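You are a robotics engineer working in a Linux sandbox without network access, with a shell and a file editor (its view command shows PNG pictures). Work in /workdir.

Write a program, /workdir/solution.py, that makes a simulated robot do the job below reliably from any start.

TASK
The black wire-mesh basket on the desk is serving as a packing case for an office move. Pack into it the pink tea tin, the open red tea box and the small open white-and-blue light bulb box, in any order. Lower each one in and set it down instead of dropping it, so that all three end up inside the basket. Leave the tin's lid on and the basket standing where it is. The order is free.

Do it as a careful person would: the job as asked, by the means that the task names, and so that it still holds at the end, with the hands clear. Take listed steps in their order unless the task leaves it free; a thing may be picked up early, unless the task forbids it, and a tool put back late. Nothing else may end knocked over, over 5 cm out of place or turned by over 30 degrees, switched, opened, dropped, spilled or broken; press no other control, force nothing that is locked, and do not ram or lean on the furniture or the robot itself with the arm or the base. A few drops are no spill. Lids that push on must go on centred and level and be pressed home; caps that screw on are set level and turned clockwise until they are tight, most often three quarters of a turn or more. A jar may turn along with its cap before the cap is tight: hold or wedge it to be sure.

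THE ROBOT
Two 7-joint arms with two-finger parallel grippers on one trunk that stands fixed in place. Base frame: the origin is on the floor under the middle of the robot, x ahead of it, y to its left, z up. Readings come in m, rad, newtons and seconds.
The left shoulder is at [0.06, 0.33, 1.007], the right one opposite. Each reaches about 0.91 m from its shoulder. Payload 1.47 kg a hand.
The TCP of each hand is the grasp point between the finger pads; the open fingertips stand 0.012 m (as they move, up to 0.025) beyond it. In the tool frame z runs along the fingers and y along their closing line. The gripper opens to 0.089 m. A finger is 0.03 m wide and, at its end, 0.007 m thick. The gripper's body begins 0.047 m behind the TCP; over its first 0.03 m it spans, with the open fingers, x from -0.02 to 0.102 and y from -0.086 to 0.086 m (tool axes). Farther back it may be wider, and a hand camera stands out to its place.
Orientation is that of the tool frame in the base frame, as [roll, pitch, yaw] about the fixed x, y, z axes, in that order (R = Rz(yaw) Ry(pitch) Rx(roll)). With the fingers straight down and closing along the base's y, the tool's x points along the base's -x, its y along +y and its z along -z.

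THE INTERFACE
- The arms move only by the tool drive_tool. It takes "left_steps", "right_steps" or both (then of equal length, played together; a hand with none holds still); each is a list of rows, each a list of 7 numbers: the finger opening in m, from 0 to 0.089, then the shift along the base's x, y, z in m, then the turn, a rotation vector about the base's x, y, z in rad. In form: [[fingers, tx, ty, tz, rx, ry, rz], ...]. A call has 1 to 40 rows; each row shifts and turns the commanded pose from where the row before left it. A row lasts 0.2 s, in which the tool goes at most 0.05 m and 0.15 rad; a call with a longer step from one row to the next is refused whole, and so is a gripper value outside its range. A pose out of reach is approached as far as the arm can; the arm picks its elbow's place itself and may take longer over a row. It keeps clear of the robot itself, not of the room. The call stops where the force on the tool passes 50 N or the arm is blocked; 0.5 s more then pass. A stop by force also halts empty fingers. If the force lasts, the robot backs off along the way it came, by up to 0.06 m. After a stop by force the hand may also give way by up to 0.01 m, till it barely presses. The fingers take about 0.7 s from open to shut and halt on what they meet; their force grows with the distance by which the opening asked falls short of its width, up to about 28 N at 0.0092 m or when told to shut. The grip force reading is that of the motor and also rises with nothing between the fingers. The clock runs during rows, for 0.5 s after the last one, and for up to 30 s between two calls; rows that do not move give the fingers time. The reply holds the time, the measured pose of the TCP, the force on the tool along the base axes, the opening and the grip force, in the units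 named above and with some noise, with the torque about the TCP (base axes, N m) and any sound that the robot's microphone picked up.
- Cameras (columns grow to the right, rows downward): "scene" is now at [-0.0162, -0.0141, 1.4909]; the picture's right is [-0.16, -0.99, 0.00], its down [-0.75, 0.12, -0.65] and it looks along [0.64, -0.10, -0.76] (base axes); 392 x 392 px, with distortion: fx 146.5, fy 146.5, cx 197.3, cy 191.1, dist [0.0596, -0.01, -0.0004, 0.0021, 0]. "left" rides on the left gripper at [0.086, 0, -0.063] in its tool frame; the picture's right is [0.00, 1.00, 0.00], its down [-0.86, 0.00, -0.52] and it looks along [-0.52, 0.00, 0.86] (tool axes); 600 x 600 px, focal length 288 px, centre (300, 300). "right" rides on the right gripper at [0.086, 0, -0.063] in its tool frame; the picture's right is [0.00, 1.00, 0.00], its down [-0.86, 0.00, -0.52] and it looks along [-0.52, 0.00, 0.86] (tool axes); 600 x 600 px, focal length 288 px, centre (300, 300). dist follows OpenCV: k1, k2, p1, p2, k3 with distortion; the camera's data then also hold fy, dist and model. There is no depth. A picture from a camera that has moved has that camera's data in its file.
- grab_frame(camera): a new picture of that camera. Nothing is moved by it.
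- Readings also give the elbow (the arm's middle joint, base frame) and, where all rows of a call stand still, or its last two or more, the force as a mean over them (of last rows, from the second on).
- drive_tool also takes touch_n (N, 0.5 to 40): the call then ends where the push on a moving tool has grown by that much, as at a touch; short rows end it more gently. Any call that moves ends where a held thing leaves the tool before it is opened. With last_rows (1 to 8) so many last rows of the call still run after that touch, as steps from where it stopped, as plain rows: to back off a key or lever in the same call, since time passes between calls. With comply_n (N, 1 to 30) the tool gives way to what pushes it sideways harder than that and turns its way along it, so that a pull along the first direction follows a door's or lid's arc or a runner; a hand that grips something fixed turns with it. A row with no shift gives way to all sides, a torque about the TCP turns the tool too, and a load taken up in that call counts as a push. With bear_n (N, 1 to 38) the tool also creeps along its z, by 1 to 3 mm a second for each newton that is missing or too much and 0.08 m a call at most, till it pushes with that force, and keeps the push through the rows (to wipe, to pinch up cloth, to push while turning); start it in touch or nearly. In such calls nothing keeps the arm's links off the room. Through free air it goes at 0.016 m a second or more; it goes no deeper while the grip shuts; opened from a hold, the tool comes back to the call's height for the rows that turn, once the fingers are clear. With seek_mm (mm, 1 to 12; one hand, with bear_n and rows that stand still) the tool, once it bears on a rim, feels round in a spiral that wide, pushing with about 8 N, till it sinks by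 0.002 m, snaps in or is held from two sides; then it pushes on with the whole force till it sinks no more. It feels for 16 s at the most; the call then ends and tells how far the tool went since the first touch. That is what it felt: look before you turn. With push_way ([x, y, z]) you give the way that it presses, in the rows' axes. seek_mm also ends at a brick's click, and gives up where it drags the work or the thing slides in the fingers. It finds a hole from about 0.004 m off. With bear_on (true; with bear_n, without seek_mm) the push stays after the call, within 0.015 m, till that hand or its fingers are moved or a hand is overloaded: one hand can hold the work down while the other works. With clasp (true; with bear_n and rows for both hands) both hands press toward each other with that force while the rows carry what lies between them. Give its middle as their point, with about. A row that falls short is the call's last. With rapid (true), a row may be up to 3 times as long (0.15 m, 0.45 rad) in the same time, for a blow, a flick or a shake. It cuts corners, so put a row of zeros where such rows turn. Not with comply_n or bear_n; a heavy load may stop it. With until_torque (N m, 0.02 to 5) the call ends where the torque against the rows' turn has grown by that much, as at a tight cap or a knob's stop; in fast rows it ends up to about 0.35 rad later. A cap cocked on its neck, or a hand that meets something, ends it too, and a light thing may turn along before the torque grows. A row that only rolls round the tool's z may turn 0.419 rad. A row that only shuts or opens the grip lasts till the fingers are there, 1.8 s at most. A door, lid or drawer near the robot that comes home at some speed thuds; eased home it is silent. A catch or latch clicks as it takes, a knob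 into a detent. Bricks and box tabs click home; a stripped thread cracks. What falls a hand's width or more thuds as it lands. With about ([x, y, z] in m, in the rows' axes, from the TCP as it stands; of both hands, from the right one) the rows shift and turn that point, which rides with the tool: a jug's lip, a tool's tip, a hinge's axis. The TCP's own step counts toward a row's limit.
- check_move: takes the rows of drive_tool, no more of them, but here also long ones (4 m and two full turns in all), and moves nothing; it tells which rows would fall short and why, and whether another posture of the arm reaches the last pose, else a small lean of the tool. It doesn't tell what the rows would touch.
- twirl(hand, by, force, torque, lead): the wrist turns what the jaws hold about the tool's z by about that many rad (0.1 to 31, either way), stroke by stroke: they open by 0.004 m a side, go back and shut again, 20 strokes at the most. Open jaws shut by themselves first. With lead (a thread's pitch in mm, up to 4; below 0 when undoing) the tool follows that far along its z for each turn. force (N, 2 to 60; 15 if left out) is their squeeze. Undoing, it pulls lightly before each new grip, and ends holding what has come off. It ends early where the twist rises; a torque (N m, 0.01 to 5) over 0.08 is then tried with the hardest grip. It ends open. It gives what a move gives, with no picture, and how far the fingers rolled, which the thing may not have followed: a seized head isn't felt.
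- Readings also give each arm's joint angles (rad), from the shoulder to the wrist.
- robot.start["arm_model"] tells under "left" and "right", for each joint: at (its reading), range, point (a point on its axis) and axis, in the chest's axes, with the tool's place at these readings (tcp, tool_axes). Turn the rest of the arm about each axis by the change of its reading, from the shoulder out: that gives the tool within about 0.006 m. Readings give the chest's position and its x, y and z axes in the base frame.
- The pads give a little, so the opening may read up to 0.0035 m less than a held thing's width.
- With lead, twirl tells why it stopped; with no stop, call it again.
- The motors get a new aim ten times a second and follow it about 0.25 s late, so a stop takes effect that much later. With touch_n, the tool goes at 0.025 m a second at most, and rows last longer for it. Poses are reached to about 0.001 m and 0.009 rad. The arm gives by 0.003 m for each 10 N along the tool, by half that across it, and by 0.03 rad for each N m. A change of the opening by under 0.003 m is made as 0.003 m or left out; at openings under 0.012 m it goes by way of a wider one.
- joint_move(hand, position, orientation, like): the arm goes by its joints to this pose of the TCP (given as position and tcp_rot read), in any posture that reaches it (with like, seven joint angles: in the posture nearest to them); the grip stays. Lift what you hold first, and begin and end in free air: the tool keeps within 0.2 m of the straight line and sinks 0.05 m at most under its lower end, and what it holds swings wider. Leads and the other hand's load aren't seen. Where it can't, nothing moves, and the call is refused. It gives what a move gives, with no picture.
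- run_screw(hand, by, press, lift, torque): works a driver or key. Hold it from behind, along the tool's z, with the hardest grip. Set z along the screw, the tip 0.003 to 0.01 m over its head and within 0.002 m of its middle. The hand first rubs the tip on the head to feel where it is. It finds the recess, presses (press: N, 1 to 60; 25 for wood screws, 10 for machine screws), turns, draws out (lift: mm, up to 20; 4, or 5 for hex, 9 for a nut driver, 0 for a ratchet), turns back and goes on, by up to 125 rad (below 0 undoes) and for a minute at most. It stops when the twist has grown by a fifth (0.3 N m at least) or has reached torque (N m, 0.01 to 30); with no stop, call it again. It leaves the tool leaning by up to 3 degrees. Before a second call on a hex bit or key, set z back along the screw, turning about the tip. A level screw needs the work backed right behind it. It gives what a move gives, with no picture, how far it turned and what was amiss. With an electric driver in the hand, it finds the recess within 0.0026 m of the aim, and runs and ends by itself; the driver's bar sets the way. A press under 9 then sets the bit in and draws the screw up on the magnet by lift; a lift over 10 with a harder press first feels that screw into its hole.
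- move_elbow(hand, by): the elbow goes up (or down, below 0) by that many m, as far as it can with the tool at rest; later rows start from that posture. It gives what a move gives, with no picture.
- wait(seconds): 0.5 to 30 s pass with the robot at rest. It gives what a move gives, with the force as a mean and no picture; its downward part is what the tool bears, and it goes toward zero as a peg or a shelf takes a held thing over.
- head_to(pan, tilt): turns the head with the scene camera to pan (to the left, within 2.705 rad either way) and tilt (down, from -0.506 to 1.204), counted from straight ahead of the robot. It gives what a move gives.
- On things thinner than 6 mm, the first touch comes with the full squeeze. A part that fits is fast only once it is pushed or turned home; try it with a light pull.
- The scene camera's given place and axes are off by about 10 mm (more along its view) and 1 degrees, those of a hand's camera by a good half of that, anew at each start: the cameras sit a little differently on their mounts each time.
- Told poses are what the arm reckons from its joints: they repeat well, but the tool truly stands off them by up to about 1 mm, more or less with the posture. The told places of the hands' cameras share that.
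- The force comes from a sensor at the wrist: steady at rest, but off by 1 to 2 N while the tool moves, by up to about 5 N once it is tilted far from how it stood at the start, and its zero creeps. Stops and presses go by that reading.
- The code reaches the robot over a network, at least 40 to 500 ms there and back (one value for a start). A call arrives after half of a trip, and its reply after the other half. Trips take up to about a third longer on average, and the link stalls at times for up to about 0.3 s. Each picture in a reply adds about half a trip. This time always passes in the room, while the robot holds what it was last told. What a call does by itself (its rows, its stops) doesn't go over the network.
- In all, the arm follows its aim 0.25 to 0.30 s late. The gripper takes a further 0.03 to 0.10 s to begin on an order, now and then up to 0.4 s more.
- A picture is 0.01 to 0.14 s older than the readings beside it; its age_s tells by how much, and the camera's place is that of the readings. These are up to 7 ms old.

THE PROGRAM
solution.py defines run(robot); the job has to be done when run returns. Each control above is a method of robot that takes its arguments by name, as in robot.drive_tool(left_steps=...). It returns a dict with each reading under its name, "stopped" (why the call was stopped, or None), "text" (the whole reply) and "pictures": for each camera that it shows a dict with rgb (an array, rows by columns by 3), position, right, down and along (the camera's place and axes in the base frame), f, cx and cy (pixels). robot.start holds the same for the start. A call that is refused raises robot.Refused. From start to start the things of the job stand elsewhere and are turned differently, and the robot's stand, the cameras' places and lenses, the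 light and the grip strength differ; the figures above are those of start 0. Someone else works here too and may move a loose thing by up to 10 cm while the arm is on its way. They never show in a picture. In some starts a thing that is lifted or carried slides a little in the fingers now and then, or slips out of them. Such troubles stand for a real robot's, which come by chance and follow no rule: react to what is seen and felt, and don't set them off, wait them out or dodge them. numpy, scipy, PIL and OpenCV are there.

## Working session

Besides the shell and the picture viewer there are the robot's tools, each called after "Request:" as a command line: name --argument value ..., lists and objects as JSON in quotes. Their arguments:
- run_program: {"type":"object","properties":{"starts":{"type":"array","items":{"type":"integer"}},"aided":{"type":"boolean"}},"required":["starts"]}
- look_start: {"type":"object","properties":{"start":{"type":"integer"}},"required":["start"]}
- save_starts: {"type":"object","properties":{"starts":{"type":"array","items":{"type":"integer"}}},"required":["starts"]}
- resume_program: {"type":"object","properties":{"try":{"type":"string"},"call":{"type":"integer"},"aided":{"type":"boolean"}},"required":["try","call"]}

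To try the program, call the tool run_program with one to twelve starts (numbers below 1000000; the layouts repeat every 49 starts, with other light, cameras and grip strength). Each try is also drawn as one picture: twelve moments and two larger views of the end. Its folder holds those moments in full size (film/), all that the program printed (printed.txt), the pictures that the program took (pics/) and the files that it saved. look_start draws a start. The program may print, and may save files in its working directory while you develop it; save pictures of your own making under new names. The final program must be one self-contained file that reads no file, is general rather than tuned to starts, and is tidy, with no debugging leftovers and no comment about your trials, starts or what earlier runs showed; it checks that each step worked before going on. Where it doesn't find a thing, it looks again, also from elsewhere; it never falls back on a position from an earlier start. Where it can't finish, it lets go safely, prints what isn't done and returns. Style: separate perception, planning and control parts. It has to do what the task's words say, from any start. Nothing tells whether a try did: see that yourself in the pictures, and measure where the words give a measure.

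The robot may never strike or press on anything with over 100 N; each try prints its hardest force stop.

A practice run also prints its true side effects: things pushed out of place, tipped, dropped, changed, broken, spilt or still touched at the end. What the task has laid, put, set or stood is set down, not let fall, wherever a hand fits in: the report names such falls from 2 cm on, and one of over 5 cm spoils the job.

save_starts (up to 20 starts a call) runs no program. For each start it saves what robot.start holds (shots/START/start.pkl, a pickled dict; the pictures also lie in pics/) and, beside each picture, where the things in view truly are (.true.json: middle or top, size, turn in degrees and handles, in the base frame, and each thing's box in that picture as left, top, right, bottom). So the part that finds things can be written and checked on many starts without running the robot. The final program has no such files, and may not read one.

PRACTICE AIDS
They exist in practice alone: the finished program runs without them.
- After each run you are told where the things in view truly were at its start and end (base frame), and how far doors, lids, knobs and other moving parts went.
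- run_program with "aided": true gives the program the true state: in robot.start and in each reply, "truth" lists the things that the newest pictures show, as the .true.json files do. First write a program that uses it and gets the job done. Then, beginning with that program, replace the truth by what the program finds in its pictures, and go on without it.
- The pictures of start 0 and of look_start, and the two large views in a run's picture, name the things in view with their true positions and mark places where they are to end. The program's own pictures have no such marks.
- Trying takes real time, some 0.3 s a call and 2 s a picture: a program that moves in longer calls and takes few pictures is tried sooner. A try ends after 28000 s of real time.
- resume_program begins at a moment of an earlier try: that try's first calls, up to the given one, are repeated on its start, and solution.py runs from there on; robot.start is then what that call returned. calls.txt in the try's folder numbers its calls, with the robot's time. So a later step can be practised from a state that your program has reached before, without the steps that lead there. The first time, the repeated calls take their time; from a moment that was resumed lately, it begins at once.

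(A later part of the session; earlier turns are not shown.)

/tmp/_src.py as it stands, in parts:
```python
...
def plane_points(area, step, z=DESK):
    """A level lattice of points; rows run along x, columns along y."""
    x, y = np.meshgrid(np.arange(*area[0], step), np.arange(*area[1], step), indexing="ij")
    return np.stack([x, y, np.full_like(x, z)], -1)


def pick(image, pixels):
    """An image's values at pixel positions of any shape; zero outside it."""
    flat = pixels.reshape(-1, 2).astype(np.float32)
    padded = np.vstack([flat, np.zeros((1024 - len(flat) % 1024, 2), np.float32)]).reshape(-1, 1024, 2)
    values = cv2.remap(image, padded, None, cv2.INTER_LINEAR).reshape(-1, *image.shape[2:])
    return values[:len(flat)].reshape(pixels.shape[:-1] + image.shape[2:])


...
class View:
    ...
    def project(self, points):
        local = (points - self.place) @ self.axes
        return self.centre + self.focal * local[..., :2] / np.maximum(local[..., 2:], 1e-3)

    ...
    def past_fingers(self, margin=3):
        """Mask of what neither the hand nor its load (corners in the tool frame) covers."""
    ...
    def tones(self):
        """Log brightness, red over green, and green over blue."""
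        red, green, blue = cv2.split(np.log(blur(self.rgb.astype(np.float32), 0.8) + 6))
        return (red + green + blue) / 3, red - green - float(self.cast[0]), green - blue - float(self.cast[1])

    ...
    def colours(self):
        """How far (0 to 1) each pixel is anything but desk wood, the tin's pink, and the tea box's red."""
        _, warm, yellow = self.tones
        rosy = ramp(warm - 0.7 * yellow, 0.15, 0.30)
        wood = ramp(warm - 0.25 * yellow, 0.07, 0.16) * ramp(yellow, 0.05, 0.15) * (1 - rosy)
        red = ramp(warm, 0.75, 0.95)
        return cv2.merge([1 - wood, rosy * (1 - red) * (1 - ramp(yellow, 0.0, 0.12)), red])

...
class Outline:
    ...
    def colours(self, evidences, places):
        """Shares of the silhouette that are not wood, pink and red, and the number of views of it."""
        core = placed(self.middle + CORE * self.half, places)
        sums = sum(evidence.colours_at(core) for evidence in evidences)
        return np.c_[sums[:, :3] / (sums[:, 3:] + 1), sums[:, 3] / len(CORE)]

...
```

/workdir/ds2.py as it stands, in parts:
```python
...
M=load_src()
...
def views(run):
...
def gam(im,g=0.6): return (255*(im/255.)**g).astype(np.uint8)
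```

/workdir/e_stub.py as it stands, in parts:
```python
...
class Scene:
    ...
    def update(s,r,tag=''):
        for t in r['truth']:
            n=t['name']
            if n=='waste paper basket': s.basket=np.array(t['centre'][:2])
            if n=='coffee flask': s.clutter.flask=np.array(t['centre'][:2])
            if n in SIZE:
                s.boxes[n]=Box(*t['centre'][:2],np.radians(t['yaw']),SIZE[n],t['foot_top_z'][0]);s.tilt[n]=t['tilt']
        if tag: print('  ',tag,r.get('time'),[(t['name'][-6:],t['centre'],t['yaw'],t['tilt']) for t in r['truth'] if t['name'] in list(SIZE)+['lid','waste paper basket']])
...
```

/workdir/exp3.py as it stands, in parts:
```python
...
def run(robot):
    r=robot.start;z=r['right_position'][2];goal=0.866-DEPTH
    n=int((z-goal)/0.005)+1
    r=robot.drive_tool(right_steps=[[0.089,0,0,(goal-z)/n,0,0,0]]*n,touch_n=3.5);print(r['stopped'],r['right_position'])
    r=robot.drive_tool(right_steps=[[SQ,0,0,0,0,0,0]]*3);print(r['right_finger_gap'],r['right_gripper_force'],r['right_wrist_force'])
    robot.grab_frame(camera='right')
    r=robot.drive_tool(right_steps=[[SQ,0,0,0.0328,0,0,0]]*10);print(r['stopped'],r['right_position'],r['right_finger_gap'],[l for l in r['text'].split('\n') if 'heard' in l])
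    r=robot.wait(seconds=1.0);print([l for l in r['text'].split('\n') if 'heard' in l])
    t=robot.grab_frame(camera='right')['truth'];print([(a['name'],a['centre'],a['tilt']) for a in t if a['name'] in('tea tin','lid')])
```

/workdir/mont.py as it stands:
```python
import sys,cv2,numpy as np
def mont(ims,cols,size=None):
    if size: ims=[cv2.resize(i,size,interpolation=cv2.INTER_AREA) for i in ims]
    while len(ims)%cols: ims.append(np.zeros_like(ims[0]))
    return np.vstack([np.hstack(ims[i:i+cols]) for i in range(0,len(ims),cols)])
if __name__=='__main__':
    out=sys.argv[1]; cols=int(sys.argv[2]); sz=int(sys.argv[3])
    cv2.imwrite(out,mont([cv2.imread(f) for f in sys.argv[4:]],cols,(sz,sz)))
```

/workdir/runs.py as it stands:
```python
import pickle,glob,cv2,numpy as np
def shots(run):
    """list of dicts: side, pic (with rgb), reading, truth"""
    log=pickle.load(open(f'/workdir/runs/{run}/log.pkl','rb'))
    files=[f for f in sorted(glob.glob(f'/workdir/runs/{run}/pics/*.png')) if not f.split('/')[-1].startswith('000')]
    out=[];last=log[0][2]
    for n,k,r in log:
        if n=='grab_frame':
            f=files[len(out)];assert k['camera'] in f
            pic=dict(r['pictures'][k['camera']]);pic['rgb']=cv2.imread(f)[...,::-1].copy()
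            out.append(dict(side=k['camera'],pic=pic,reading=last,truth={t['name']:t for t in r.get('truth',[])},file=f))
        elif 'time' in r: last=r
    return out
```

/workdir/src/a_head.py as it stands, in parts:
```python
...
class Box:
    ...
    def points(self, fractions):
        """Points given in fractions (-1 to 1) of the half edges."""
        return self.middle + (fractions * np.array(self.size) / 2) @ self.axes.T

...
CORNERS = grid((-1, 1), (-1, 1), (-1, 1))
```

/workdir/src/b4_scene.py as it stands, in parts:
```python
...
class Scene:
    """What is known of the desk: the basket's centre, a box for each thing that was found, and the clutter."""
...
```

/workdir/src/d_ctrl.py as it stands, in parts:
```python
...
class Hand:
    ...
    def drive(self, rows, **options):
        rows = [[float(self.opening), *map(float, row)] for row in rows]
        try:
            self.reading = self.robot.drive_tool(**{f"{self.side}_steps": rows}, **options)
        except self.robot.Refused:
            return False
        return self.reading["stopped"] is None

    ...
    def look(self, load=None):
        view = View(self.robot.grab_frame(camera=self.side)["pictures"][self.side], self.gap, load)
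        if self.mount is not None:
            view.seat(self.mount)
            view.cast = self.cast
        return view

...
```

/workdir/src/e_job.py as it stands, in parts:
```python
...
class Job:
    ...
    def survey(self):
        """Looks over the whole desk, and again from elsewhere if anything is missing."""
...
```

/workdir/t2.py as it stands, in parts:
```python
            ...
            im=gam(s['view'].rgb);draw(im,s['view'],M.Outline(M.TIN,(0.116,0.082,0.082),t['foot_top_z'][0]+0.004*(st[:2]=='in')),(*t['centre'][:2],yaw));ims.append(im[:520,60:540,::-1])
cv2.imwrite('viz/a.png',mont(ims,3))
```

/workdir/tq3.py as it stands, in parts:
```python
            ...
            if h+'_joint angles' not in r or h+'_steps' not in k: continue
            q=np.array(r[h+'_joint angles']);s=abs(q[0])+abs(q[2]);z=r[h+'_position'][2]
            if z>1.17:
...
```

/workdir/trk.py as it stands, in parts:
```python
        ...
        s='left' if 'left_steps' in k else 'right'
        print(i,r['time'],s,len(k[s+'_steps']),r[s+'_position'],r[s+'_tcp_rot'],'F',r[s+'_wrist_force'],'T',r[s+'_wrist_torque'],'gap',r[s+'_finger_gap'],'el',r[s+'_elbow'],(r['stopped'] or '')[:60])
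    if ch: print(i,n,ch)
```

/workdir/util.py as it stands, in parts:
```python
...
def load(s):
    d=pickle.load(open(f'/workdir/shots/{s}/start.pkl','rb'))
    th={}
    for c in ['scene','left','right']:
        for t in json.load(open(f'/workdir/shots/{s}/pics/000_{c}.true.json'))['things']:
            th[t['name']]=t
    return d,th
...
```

```bash
cd /workdir && grep -v "cand\|locate\|glimpses\|follow_basket" runs/029_start521/dev.txt | cut -c1-200 | sed -n 14,75p; grep -h UNWIND runs/02[89]_*/dev.txt
```

```text
 124.7 #47 close_on [right@[ 0.567 -0.27   0.857] gap0.0816,tea tin,right[ 0.567 -0.269  0.857  1.312 -0.44 ] d0.0090 a0.012 cost1.6,0.078] -> None 
 141.8 #54 refit [tea tin,0.03] -> True Box(0.536,-0.380,75,h0.082,b0.750) err[-1.  1.] tilt88 z0.789
 141.8 #54 tip [right@[ 0.527 -0.417  1.19 ] gap0.0888,tea tin,right[ 0.567 -0.269  0.857  1.312 -0.44 ] d0.0090 a0.012 cost1.6,0.0] -> None 
 141.8 #54 next_move [] -> [tea tin,pack tw0.00 c0.5 right[ 0.536 -0.38   0.8    1.312  0.   ] d0.0320 a0.000 cost0.0] 
 146.6 #57 refit [tea tin] -> True Box(0.536,-0.383,75,h0.082,b0.750) err[-1. -2.] tilt88 z0.789
 151.4 #59 refit [tea tin] -> True Box(0.537,-0.384,75,h0.082,b0.750) err[-0. -3.] tilt88 z0.789
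 158.3 #62 close_on [right@[ 0.538 -0.384  0.801] gap0.0736,tea tin,right[ 0.537 -0.384  0.8    1.312  0.   ] d0.0320 a0.000 cost0.0,0.0] -> None 
 161.5 #63 STOP stopped in row 12 (right hand): the held thing left the tool; the commanded pose is now the measured one
 161.5 #63 heard: thud
 164.9 #65 SETBACK the tea tin slipped out of the fingers [ 0.536 -0.383  1.19 ]
 174.8 #71 refit [tea box] -> True Box(0.427,-0.214,-2,h0.078,b0.750) err[-2. -3.] tilt0 z0.789
 174.8 #71 seek [tea tin,[[0.34,0.786],[-0.633,-0.133]],0.7] -> None nobox
 203.1 #88 refit [tea box] -> True Box(0.429,-0.211,-1,h0.078,b0.750) err[0. 0.] tilt0 z0.789
 203.1 #88 refit [light bulb box] -> True Box(0.519,0.045,88,h0.118,b0.755) err[ 1. -2.] tilt0 z0.813
 203.1 #88 seek [tea tin,[[0.34,0.86],[-0.85,0.85]],0.88] -> None Box(0.604,-0.665,99,h0.082,b0.750) err[-0.  1.] tilt88 z0.789
 203.1 #88 survey [0.88] -> None [0.519 0.046]
 203.1 #88 next_move [] -> [tea tin,pack tw0.00 c0.6 right[ 0.604 -0.665  0.8   -1.417  0.   ] d0.0320 a0.000 cost0.2] 
 217.8 #92 refit [tea tin] -> True Box(0.603,-0.662,98,h0.082,b0.750) err[-1.  4.] tilt88 z0.789
 222.3 #94 SETBACK the hand met something on its way round the tea tin [ 0.603 -0.662  0.8   -1.428  0.   ]
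 230.9 #100 refit [tea tin] -> True Box(0.603,-0.665,99,h0.082,b0.750) err[-1.  1.] tilt88 z0.789
 230.9 #100 next_move [] -> [tea tin,pack tw0.00 c0.8 right[ 0.603 -0.665  0.8    1.724  0.   ] d0.0320 a0.000 cost0.4] 
 239.5 #103 refit [tea tin] -> True Box(0.604,-0.666,99,h0.082,b0.750) err[-0.  0.] tilt88 z0.789
 245.1 #105 SETBACK the hand met something on its way round the tea tin [ 0.604 -0.666  0.8    1.734  0.   ]
 256.6 #111 refit [tea tin] -> True Box(0.603,-0.665,99,h0.082,b0.750) err[-1.  1.] tilt88 z0.789
 256.6 #111 next_move [] -> [tea tin,pack tw0.00 c0.9 right[ 0.603 -0.665  0.8   -1.417  0.25 ] d0.0320 a0.000 cost0.6] 
 264.5 #114 refit [tea tin] -> True Box(0.604,-0.665,98,h0.082,b0.750) err[-0.  1.] tilt88 z0.789
 270.7 #116 SETBACK the hand met something on its way round the tea tin [ 0.604 -0.665  0.8   -1.435  0.25 ]
 278.5 #122 refit [tea tin] -> True Box(0.603,-0.664,98,h0.082,b0.750) err[-1.  2.] tilt88 z0.789
 278.5 #122 next_move [] -> [tea tin,pack tw0.00 c1.2 right[ 0.603 -0.664  0.8    1.717  0.25 ] d0.0320 a0.000 cost0.8] 
 287.8 #125 refit [tea tin] -> True Box(0.603,-0.666,99,h0.082,b0.750) err[-1. -0.] tilt88 z0.789
 293.4 #127 SETBACK the hand met something on its way round the tea tin [ 0.603 -0.666  0.8    1.734  0.25 ]
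 303.5 #133 refit [tea tin] -> True Box(0.603,-0.664,98,h0.082,b0.750) err[-1.  2.] tilt88 z0.789
 303.5 #133 next_move [] -> [tea tin,pack tw0.00 c3.2 right[ 0.603 -0.664  0.817 -1.431  0.5  ] d0.0150 a0.000 cost1.4] 
 310.5 #136 refit [tea tin] -> True Box(0.602,-0.665,99,h0.082,b0.750) err[-2.  1.] tilt88 z0.789
 317.0 #138 SETBACK the hand met something on its way round the tea tin [ 0.602 -0.665  0.817 -1.407  0.5  ]
 323.7 #144 refit [tea tin] -> True Box(0.603,-0.664,99,h0.082,b0.750) err[-1.  2.] tilt88 z0.789
 323.7 #144 next_move [] -> [tea tin,shift tw0.00 c3.3 right[ 0.603 -0.664  0.8   -1.417 -0.25 ] d0.0320 a0.000 cost0.6] 
 331.1 #147 refit [tea tin] -> True Box(0.604,-0.662,98,h0.082,b0.750) err[-0.  4.] tilt88 z0.789
 335.8 #149 SETBACK the hand met something on its way round the tea tin [ 0.604 -0.662  0.8   -1.424 -0.25 ]
 344.6 #155 refit [tea tin] -> True Box(0.602,-0.664,98,h0.082,b0.750) err[-2.  2.] tilt88 z0.789
 344.6 #155 next_move [] -> [tea tin,shift tw0.00 c3.6 right[ 0.602 -0.664  0.8    1.71  -0.25 ] d0.0320 a0.000 cost0.8] 
 353.3 #158 refit [tea tin] -> True Box(0.604,-0.664,99,h0.082,b0.750) err[-0.  2.] tilt88 z0.789
 359.4 #160 SETBACK the hand met something on its way round the tea tin [ 0.604 -0.664  0.8    1.731 -0.25 ]
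 369.4 #166 refit [tea tin] -> True Box(0.602,-0.665,99,h0.082,b0.750) err[-2.  1.] tilt88 z0.789
 369.4 #166 next_move [] -> [tea tin,pack tw0.00 c4.6 right[ 0.602 -0.665  0.8   -1.417  0.   ] d0.0320 a0.000 cost4.2] 
 376.1 #169 refit [tea tin] -> True Box(0.603,-0.663,98,h0.082,b0.750) err[-1.  3.] tilt88 z0.789
 382.5 #171 SETBACK the hand met something on its way round the tea tin [ 0.603 -0.663  0.8   -1.428  0.   ]
 389.4 #177 refit [tea tin] -> True Box(0.602,-0.665,99,h0.082,b0.750) err[-2.  1.] tilt88 z0.789
 389.4 #177 next_move [] -> [tea tin,pack tw0.00 c4.8 right[ 0.602 -0.665  0.8    1.724  0.   ] d0.0320 a0.000 cost4.4] 
 398.0 #180 refit [tea tin] -> True Box(0.604,-0.666,99,h0.082,b0.750) err[-0.  0.] tilt88 z0.789
 403.4 #182 SETBACK the hand met something on its way round the tea tin [ 0.604 -0.666  0.8    1.728  0.   ]
 415.0 #188 refit [tea tin] -> True Box(0.603,-0.665,99,h0.082,b0.750) err[-1.  1.] tilt88 z0.789
 415.0 #188 next_move [] -> [tea tin,pack tw0.00 c4.9 right[ 0.603 -0.665  0.8   -1.421  0.25 ] d0.0320 a0.000 cost4.6] 
 421.9 #191 refit [tea tin] -> True Box(0.603,-0.665,98,h0.082,b0.750) err[-1.  1.] tilt88 z0.789
 428.3 #193 SETBACK the hand met something on its way round the tea tin [ 0.603 -0.665  0.8   -1.431  0.25 ]
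 435.5 #199 refit [tea tin] -> True Box(0.603,-0.665,99,h0.082,b0.750) err[-1.  1.] tilt88 z0.789
 435.5 #199 next_move [] -> [tea tin,pack tw0.00 c5.2 right[ 0.603 -0.665  0.8    1.728  0.25 ] d0.0320 a0.000 cost4.8] 
 445.2 #202 refit [tea tin] -> True Box(0.604,-0.665,99,h0.082,b0.750) err[-0.  1.] tilt88 z0.789
 449.9 #204 SETBACK the hand met something on its way round the tea tin [ 0.604 -0.665  0.8    1.728  0.25 ]
 460.9 #210 refit [tea tin] -> True Box(0.603,-0.664,98,h0.082,b0.750) err[-1.  2.] tilt88 z0.789
 460.9 #210 next_move [] -> [tea tin,shift tw0.00 c6.0 right[ 0.603 -0.664  0.808  1.717 -0.5  ] d0.0240 a0.000 cost1.4] 
 469.9 #213 refit [tea tin] -> True Box(0.604,-0.668,100,h0.082,b0.750) err[ 0. -2.] tilt88 z0.789
 116.1 #40 UNWIND left [-2.34  0.99  2.66  1.89 -0.58  1.96  0.52] -> [-0.6  -0.7   0.01  1.95  0.07  1.7  -0.28]
 243.8 #99 UNWIND right [ 1.13  0.62 -1.25  0.84  0.68  1.92  0.92] -> [ 0.63  0.4  -0.14  0.87  0.06  1.8   1.18]
 105.1 #40 UNWIND left [-2.37  0.97  2.67  1.89 -0.56  1.94  0.49] -> [-0.61 -0.69  0.01  1.94  0.07  1.7  -0.27]
 120.5 #40 UNWIND left [-2.32  0.99  2.66  1.89 -0.59  1.96  0.52] -> [-0.6  -0.68  0.01  1.94  0.07  1.7  -0.29]
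 261.7 #106 UNWIND right [ 1.48  0.04 -0.94  1.62  0.04  0.95 -0.03] -> [ 1.    0.02 -0.44  1.62  0.01  0.95 -0.01]
 265.4 #108 UNWIND left [-2.42  0.95  2.68  1.89 -0.54  1.92  0.46] -> [-0.61 -0.7   0.02  1.95  0.06  1.69 -0.28]
 236.0 #96 UNWIND left [-2.44  0.94  2.68  1.9  -0.54  1.91  0.44] -> [-0.61 -0.69  0.02  1.94  0.07  1.69 -0.28]
 109.9 #40 UNWIND left [-2.34  0.98  2.67  1.88 -0.58  1.96  0.52] -> [-0.54 -0.69 -0.02  1.93  0.03  1.7  -0.24]
```

View /workdir/runs/029_start521/film.png

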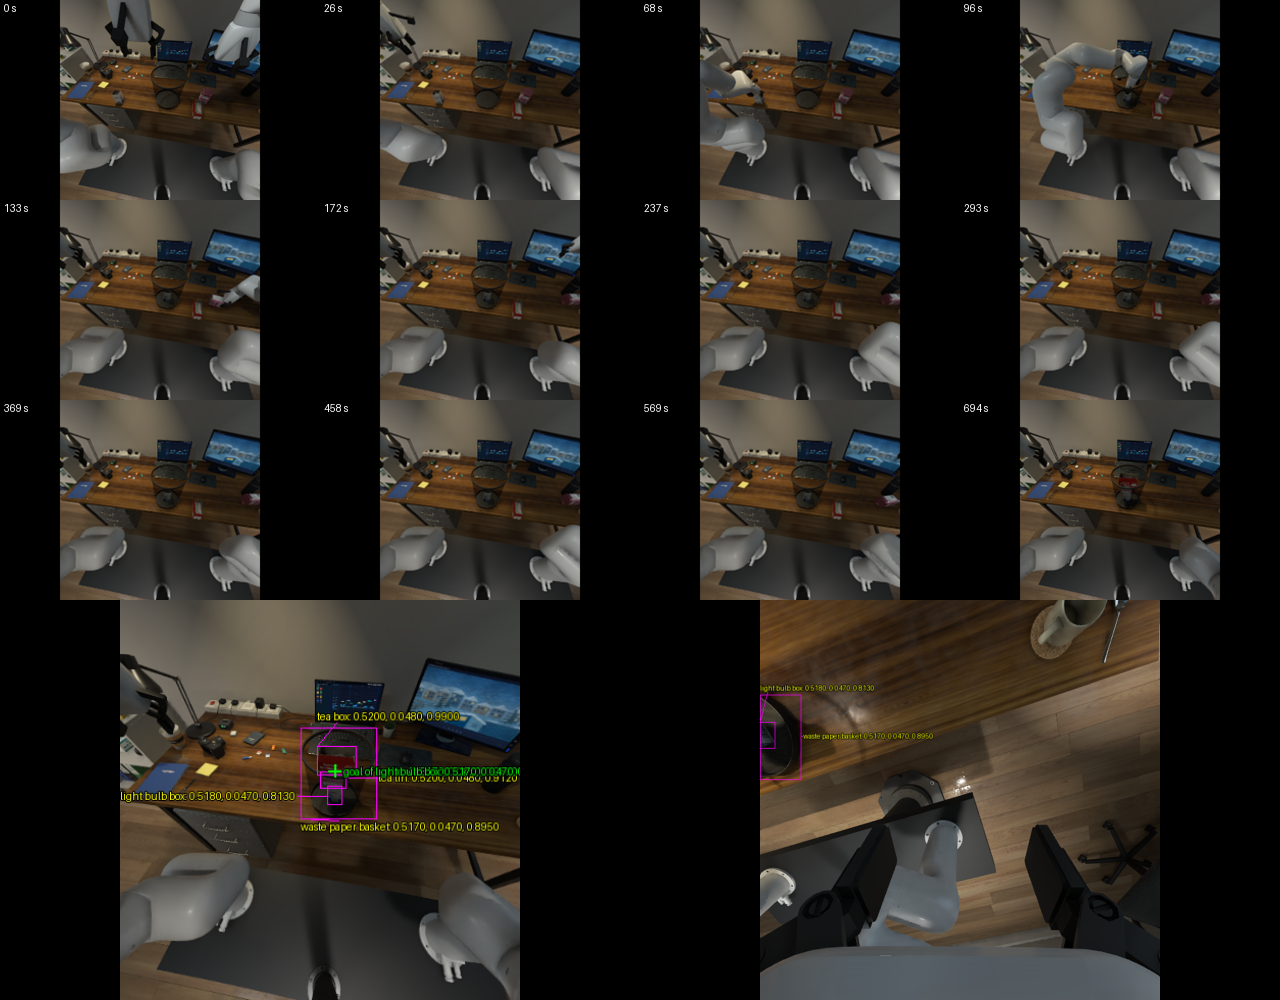

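```bash
cd /workdir && python3 - <<'E'
import pickle,numpy as np,cv2,runs
L=pickle.load(open('runs/029_start521/log.pkl','rb'))
for i,(n,k,r) in enumerate(L):
    if n=='drive_tool' and 'touch_n' in k and 90<i<260:
        s='right' if 'right_steps' in k else 'left'
        print(i,np.round(r[s+'_position'],3),np.round(r[s+'_wrist_force'],1),np.round(r[s+'_wrist_torque'],2),(r['stopped'] or '')[:70])
S=runs.shots('029_start521')
idx=[i for i,(n,k,r) in enumerate(L) if n=='grab_frame']
ims=[S[idx.index(j)]['pic']['rgb'][...,::-1] for j in (92,98,103)]
cv2.imwrite('viz/a.png',np.hstack(ims))
E
grep -v "cand\|locate\|glimpses\|follow_basket" runs/029_start521/dev.txt | cut -c1-200 | sed -n 76,100p
```

```text
93 [ 0.604 -0.666  0.938] [-0.6 -0.1  0.6] [ 0.04 -0.02  0.01] stopped in row 3 (right hand): the force on the tool changed by as muc
104 [ 0.603 -0.666  0.923] [-1.1  0.4  0.5] [-0.01 -0.04  0.03] stopped in row 6 (right hand): the force on the tool changed by as muc
115 [ 0.603 -0.665  0.903] [-0.9 -0.1  0.5] [ 0.01 -0.06  0.02] stopped in row 10 (right hand): the force on the tool changed by as mu
126 [ 0.603 -0.665  0.915] [-1.3  0.1 -0.4] [-0.03 -0.02 -0.02] stopped in row 8 (right hand): the force on the tool changed by as muc
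137 [ 0.602 -0.665  0.895] [ 0.2  0.1 -0.4] [-0.05  0.04 -0.02] stopped in row 12 (right hand): the force on the tool changed by as mu
148 [ 0.603 -0.665  0.93 ] [-2.   0.2  0.6] [-0.02 -0.09 -0.01] stopped in row 4 (right hand): the force on the tool changed by as muc
159 [ 0.603 -0.664  0.903] [-0.3 -0.3  0.2] [ 0.04  0.01 -0.01] stopped in row 10 (right hand): the force on the tool changed by as mu
170 [ 0.603 -0.664  0.906] [-0.6  0.2  0.6] [-0.01 -0.04  0.  ] stopped in row 10 (right hand): the force on the tool changed by as mu
181 [ 0.603 -0.665  0.924] [-1.3  0.3  0.2] [-0.02 -0.04  0.01] stopped in row 6 (right hand): the force on the tool changed by as muc
192 [ 0.603 -0.666  0.902] [-0.5  0.  -0.6] [-0.02  0.    0.  ] stopped in row 10 (right hand): the force on the tool changed by as mu
203 [ 0.603 -0.665  0.932] [-1.8  1.   1.1] [-0.03 -0.09  0.04] stopped in row 4 (right hand): the force on the tool changed by as muc
214 [ 0.604 -0.666  0.901] [-0.9  0.   0.6] [-0.03  0.   -0.02] stopped in row 11 (right hand): the force on the tool changed by as mu
225 [ 0.601 -0.649  0.896] [-1.6  1.   0.4] [-0.04 -0.14  0.06] stopped in row 12 (right hand): the force on the tool changed by as mu
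236 [ 0.605 -0.68   0.939] [-0.2  0.4  0.4] [-0.07 -0.01 -0.01] stopped in row 3 (right hand): the force on the tool changed by as muc
247 [ 0.6   -0.649  0.868] [ 0.2  0.4 -0.6] [-0.06  0.01 -0.01] 
249 [ 0.602 -0.65   0.818] [ 0.   0.  -0.2] [ 0.   -0.01  0.  ] 
 476.4 #215 SETBACK the hand met something on its way round the tea tin [ 0.604 -0.668  0.808  1.738 -0.5  ]
 486.6 #221 refit [tea tin] -> True Box(0.602,-0.664,98,h0.082,b0.750) err[-2.  2.] tilt88 z0.789
 486.6 #221 next_move [] -> [tea tin,pack tw0.00 c1.4 right[ 0.6   -0.649  0.817 -1.428  0.   ] d0.0150 a-0.015 cost1.0] 
 493.8 #224 refit [tea tin] -> True Box(0.603,-0.663,98,h0.082,b0.750) err[-1.  3.] tilt88 z0.789
 501.2 #226 SETBACK the hand met something on its way round the tea tin [ 0.601 -0.648  0.817 -1.438  0.   ]
 509.8 #232 refit [tea tin] -> True Box(0.603,-0.665,99,h0.082,b0.750) err[-1.  1.] tilt88 z0.789
 509.8 #232 next_move [] -> [tea tin,pack tw0.00 c1.8 right[ 0.605 -0.68   0.817  1.721  0.   ] d0.0150 a-0.015 cost1.4] 
 519.1 #235 refit [tea tin] -> True Box(0.603,-0.666,99,h0.082,b0.750) err[-1.  0.] tilt88 z0.789
 524.4 #237 SETBACK the hand met something on its way round the tea tin [ 0.606 -0.681  0.817  1.728  0.   ]
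 535.7 #243 refit [tea tin] -> True Box(0.602,-0.664,99,h0.082,b0.750) err[-2.  2.] tilt88 z0.789
 535.7 #243 next_move [] -> [tea tin,pack tw0.00 c2.2 right[ 0.6   -0.65   0.817 -1.414  0.25 ] d0.0150 a-0.015 cost1.4] 
 543.2 #246 refit [tea tin] -> True Box(0.602,-0.663,99,h0.082,b0.750) err[-2.  3.] tilt88 z0.789
 547.7 #248 refit [tea tin] -> True Box(0.604,-0.665,98,h0.082,b0.750) err[0. 1.] tilt88 z0.789
 553.7 #251 close_on [right@[ 0.602 -0.65   0.818] gap0.0736,tea tin,right[ 0.602 -0.65   0.817 -1.424  0.25 ] d0.0150 a-0.015 cost1.4,0.0] -> None 
 556.0 #252 STOP stopped in row 6 (right hand): the held thing left the tool; the commanded pose is now the measured one
 560.9 #254 SETBACK the tea tin slipped out of the fingers [ 0.601 -0.65   1.189]
 568.8 #260 seek [tea tin,[[0.351,0.851],[-0.85,-0.4]],0.7] -> None Box(0.575,-0.615,110,h0.082,b0.750) err[0. 1.] tilt88 z0.789
 568.8 #260 next_move [] -> [tea tin,pack tw0.00 c0.4 right[ 0.575 -0.615  0.8   -1.228  0.   ] d0.0320 a0.000 cost0.0] 
 576.3 #263 refit [tea tin] -> True Box(0.575,-0.612,109,h0.082,b0.750) err[0. 4.] tilt88 z0.789
 580.9 #265 refit [tea tin] -> True Box(0.574,-0.612,109,h0.082,b0.750) err[-1.  4.] tilt88 z0.789
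 587.3 #268 close_on [right@[ 0.574 -0.612  0.8  ] gap0.0736,tea tin,right[ 0.574 -0.612  0.8   -1.231  0.   ] d0.0320 a0.000 cost0.0,0.0] -> None 
 611.5 #274 lower [right@[0.519 0.044 0.927] gap0.0736,tea tin,right[0.519 0.045 0.923 1.539 0.   ] d0.0320 a0.000 cost0.4,True] -> right[0.519 0.044 0.927 1.539 0.   ] d0.0280 a0.000 cost0.4 
 618.8 #280 refit [tea tin,0.03] -> True Box(0.520,0.046,88,h0.082,b0.873) err[-0. -2.] tilt90 z0.912
 618.8 #280 next_move [] -> [tea box,pack tw0.00 c0.2 right[ 0.429 -0.211  0.796 -0.02   0.   ] d0.0320 a0.000 cost0.2] 
 625.8 #283 refit [tea box] -> True Box(0.428,-0.208,-3,h0.078,b0.750) err[-1.  3.] tilt0 z0.789
```

View /workdir/viz/a.png

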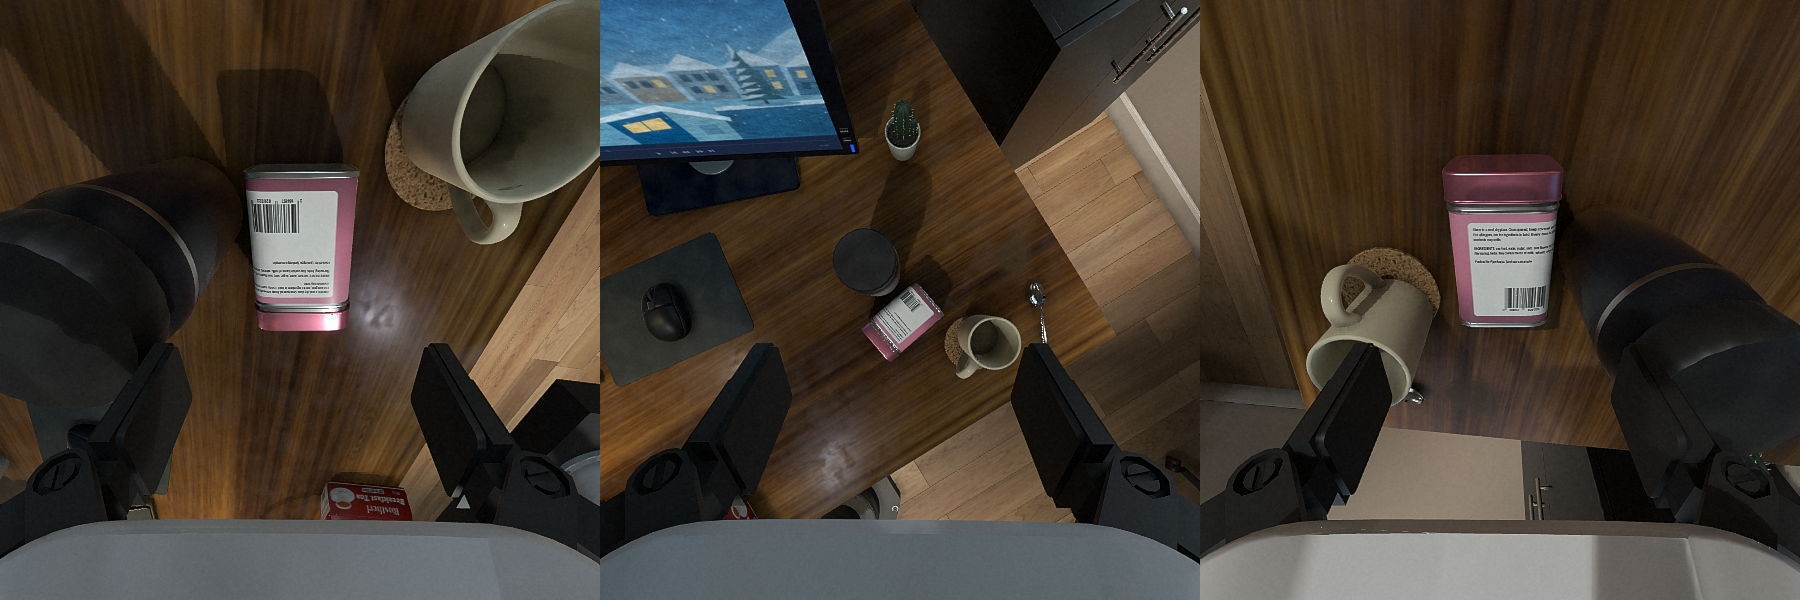

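```bash
cd /workdir && cat lib.py | head -30; cat tclut.py; cat ds2.py | head -40
```

```text
import glob
def load_src(parts=('a','b','c')):
    g={}
    src=''.join(open(f).read() for f in sorted(glob.glob('/workdir/src/*.py')) if f.split('/')[-1][0] in parts and f.split('/')[-1]!='dev.py')
    open('/tmp/_src.py','w').write(src)
    import importlib.util,sys
    spec=importlib.util.spec_from_file_location('_src','/tmp/_src.py');m=importlib.util.module_from_spec(spec);sys.modules['_src']=m;spec.loader.exec_module(m)
    return m
from ds import *
import time
ims=[]
for r in ['007_start35','007_start14','007_start15','006_start4','007_start6','007_start11']:
    S=labelled(r);T={}
    for s in S[:8]:T.update(s['truth'])
    V=[s['view'] for s in S[:8]];q,bk=M.find_basket(V,M.WORK_AREA);print(q,(bk-T['waste paper basket']['centre'][:2])*1000)
    B=[tbox(T[n],M.SIZE[n]) for n in M.SIZE];t=time.time();c=M.Clutter(V,bk,B);print(time.time()-t)
    im=cv2.applyColorMap(((c.height-0.75)/0.3*255).astype(np.uint8),cv2.COLORMAP_TURBO);im=cv2.resize(im,None,fx=5,fy=5,interpolation=cv2.INTER_NEAREST)
    px=lambda p:(int((p[1]+0.95)*500+2),int((p[0]-0.3)*500+2))
    cv2.circle(im,px(bk),65,(255,255,255));cv2.line(im,px([c.edge[0],-1]),px([c.edge[0],1]),(0,255,255))
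    for b in B: cv2.polylines(im,[np.array([px(p) for p in b.points(M.CORNERS[[0,2,6,4]])])],True,(255,255,255))
    ims.append(im[::-1,::-1].copy())
cv2.imwrite('viz/a.png',mont(ims,2))
import glob,pickle,os,numpy as np,cv2
from runs import shots
from lib import load_src
from mont import mont
M=load_src()
CAL=pickle.load(open('cal2.pkl','rb')) if os.path.exists('cal2.pkl') else {}
def views(run):
    S=shots(run)
    for s in S:
        s['gap']=s['reading'][s['side']+'_finger_gap'];s['view']=M.View(s['pic'],s['gap']);s['tcp']=np.array(s['reading'][s['side']+'_position'])
    for side in M.SIDES:
        if (run,side) not in CAL:
            vs=[s['view'] for s in S[:8] if s['side']==side];CAL[run,side]=(M.calibrate(vs),M.colour_cast(vs));pickle.dump(CAL,open('cal2.pkl','wb'))
        for s in S:
            if s['side']==side: s['view'].seat(CAL[run,side][0]);s['view'].cast=CAL[run,side][1]
    return S
def stage(s,n):
    t=s['truth'].get(n)
    if not t or np.linalg.norm(np.array(t['centre'][:2])-s['tcp'][:2])>0.13 or t['centre'][2]>1.05: return None
    h=s['tcp'][2]-t['foot_top_z'][1]
    return ('in ' if t['foot_top_z'][0]>0.753 else '')+('hover' if 0.08<h<0.135 else 'pre' if 0.015<h<0.06 else 'grasp' if h<0 else 'high')
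def draw(im,v,o,place,col=(0,255,0)):
    a,b=[v.project(M.placed(e,np.array([place])))[0] for e in o.ends]
    for p,q in zip(a,b): cv2.line(im,tuple((p*16).clip(-1e6,1e6).astype(int).tolist()),tuple((q*16).clip(-1e6,1e6).astype(int).tolist()),col,1,cv2.LINE_AA,4)
def gam(im,g=0.6): return (255*(im/255.)**g).astype(np.uint8)
```

```bash
cd /workdir && cat > tclut2.py <<'E'
import sys
from ds2 import *
def scene_of(r):
    S=views(r);V=[s['view'] for s in S[:8]];sc=M.Scene();sc.survey(V,M.SURE_QUALITY);return S,V,sc
def picture(c,sc):
    im=cv2.applyColorMap(((c.height-0.75)/0.3*255).astype(np.uint8),cv2.COLORMAP_TURBO);im=cv2.resize(im,None,fx=5,fy=5,interpolation=cv2.INTER_NEAREST)
    px=lambda p:(int((p[1]+0.95)*500+2),int((p[0]-0.3)*500+2))
    cv2.circle(im,px(sc.basket),65,(255,255,255));cv2.line(im,px([c.edge[0]-c.edge[1],-1]),px([c.edge[0]+c.edge[1],1]),(0,255,255))
    for b in sc.boxes.values(): cv2.polylines(im,[np.array([px(p) for p in b.points(M.CORNERS[[0,2,6,4]])])],True,(255,255,255))
    return im[::-1,::-1].copy()
if __name__=='__main__':
    S,V,sc=scene_of(sys.argv[1]);c=sc.clutter
    a=picture(c,sc)
    ims=[]
    for v in V[:4]:
        ims.append(np.vstack([gam(v.rgb[...,::-1]),cv2.cvtColor((v.colours[...,0]*255).astype(np.uint8),cv2.COLOR_GRAY2BGR)]))
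    top=cv2.resize(np.hstack(ims),None,fx=.6,fy=.6);a=cv2.resize(a,(top.shape[1],int(a.shape[0]*top.shape[1]/a.shape[1])))
    cv2.imwrite('viz/a.png',np.vstack([top,a]))
E
python3 tclut2.py 029_start521
```

```text
(no output)
```

View /workdir/viz/a.png

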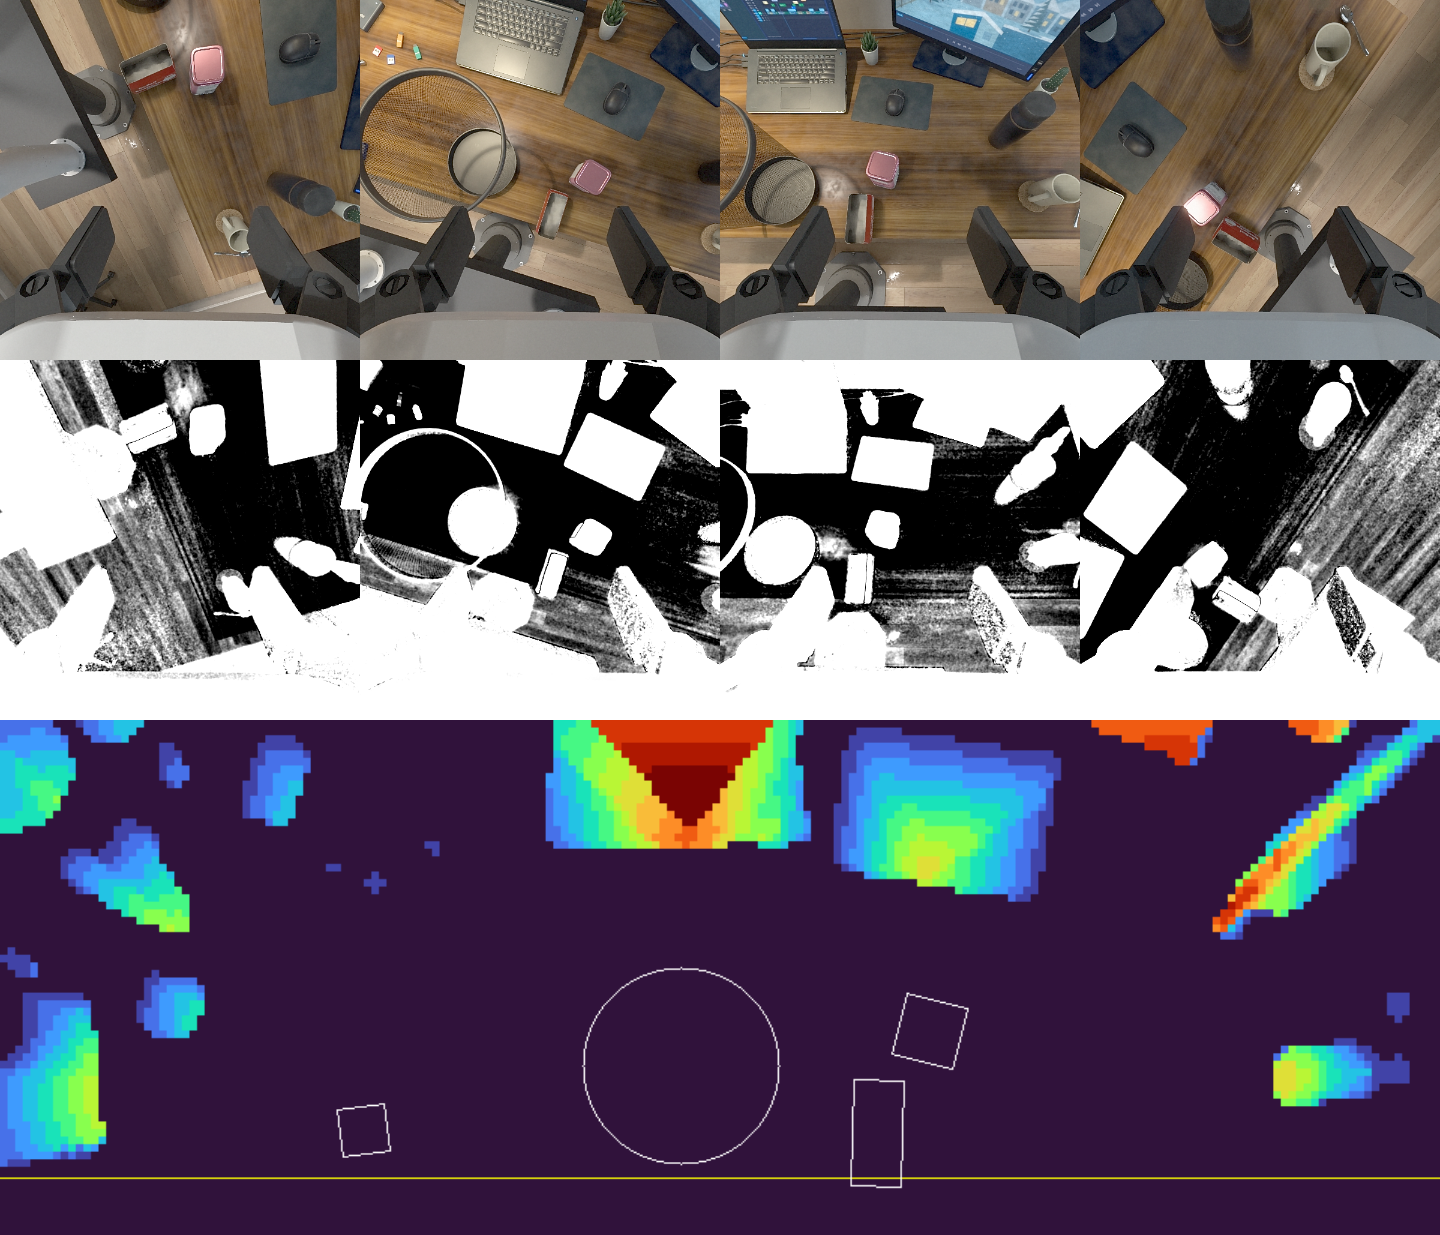

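```bash
cd /workdir && python3 - <<'E'
from tclut2 import *
import collections
S,V,sc=scene_of('029_start521')
T={}
for s in S:T.update(s['truth'])
print({k:(np.round(v['centre'],3).tolist(),np.round(v.get('size',[0]),3).tolist()) for k,v in T.items()})
ims=[]
for v in V[:4]:
    b=v.tones[0];w=v.colours[...,0]<0.5
    pts=M.plane_points(((0.45,0.8),(-0.8,0.8)),0.005);px=v.project(pts);ok=(M.pick(v.past_fingers(),px)>0)&(M.pick(v.colours[...,0].copy(),px)<0.5)
    med=np.median(M.pick(b,px)[ok]);print(med,np.percentile(M.pick(b,px)[ok]-med,[0.1,1,5,25,75,95]))
    im=cv2.applyColorMap((np.clip((b-med+1.2)/2,0,1)*255).astype(np.uint8),cv2.COLORMAP_TURBO);im[~w]=255;ims.append(im)
cv2.imwrite('viz/a.png',mont(ims,2))
E
```

```text
{'tea tin': ([0.52, 0.048, 0.912], [0.074, 0.074, 0.113]), 'waste paper basket': ([0.517, 0.047, 0.895], [0.26, 0.26, 0.29]), 'tea box': ([0.52, 0.048, 0.99], [0.14, 0.066, 0.078]), 'light bulb box': ([0.518, 0.047, 0.813], [0.062, 0.062, 0.118]), 'lid': ([0.518, -0.003, 0.912], [0.082, 0.082, 0.018]), 'flask lid': ([0.7, -0.67, 0.922], [0.078, 0.078, 0.024]), 'mouse battery': ([0.713, 0.549, 0.757], [0.05, 0.014, 0.014]), 'sticky notes': ([0.595, 0.715, 0.755], [0.076, 0.076, 0.01]), 'camera card door': ([0.698, 0.691, 0.786], [0]), 'memory card': ([0.773, 0.504, 0.751], [0.024, 0.002, 0.032]), 'pen': ([0.47, 0.75, 0.755], [0.142, 0.012, 0.01]), 'camera thumb wheel': ([0.685, 0.719, 0.784], [0]), 'camera erase key': ([0.686, 0.718, 0.764], [0]), 'camera': ([0.746, 0.744, 0.795], [0.126, 0.103, 0.09]), 'notebook': ([0.5, 0.89, 0.756], [0.155, 0.21, 0.013]), 'top pedestal drawer': ([0.623, 0.68, 0.503], [0]), 'touchpad': ([0.849, 0.05, 0.776], [0]), 'space bar': ([0.908, 0.057, 0.788], [0]), 'laptop': ([0.916, 0.05, 0.781], [0.357, 0.232, 0.019]),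 'mouse battery cover': ([0.818, -0.302, 0.778], [0.061, 0.06, 0.031]), 'computer mouse': ([0.841, -0.307, 0.764], [0.067, 0.11, 0.022]), 'mouse mat': ([0.851, -0.299, 0.751], [0.282, 0.2, 0.003]), 'right arrow key': ([0.904, -0.08, 0.787], [0]), 'end key': ([0.913, -0.08, 0.789], [0]), 'down arrow key': ([0.904, -0.062, 0.787], [0]), 'up arrow key': ([0.913, -0.062, 0.789], [0]), 'left arrow key': ([0.904, -0.043, 0.787], [0]), 'coffee flask': ([0.7, -0.67, 0.837], [0.084, 0.084, 0.174]), 'home key': ([0.913, -0.043, 0.789], [0]), 'second shift key': ([0.927, -0.064, 0.792], [0]), 'mug': ([0.5, -0.75, 0.803], [0.116, 0.078, 0.095]), 'coaster': ([0.5, -0.75, 0.753], [0.1, 0.1, 0.006]), 'monitor screen': ([1.013, -0.531, 0.97], [0]), 'night mode button': ([0.875, -0.739, 0.888], [0]), 'monitor power button': ([0.875, -0.739, 0.865], [0]), 'teaspoon': ([0.47, -0.88, 0.757], [0.14, 0.029, 0.014]), 'potted cactus': ([0.871, -0.831, 0.811], [0.059, 0.059, 0.123]), 'menu mouse button': ([0.867, -0.328, 0.777], [0])}
3.7856503 [-1.44797836 -0.89709649 -0.50639591 -0.15622246  0.16791427  0.52313066]
4.0452504 [-1.62105572 -1.06109595 -0.74446363 -0.37183642  0.24441504  0.54673715]
3.9415717 [-1.40888087 -0.91184359 -0.66185474 -0.2338407   0.27079201  0.52660322]
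3.7352521 [-1.29168541 -0.89238784 -0.39837164 -0.14142865  0.15681589  0.47846489]
```

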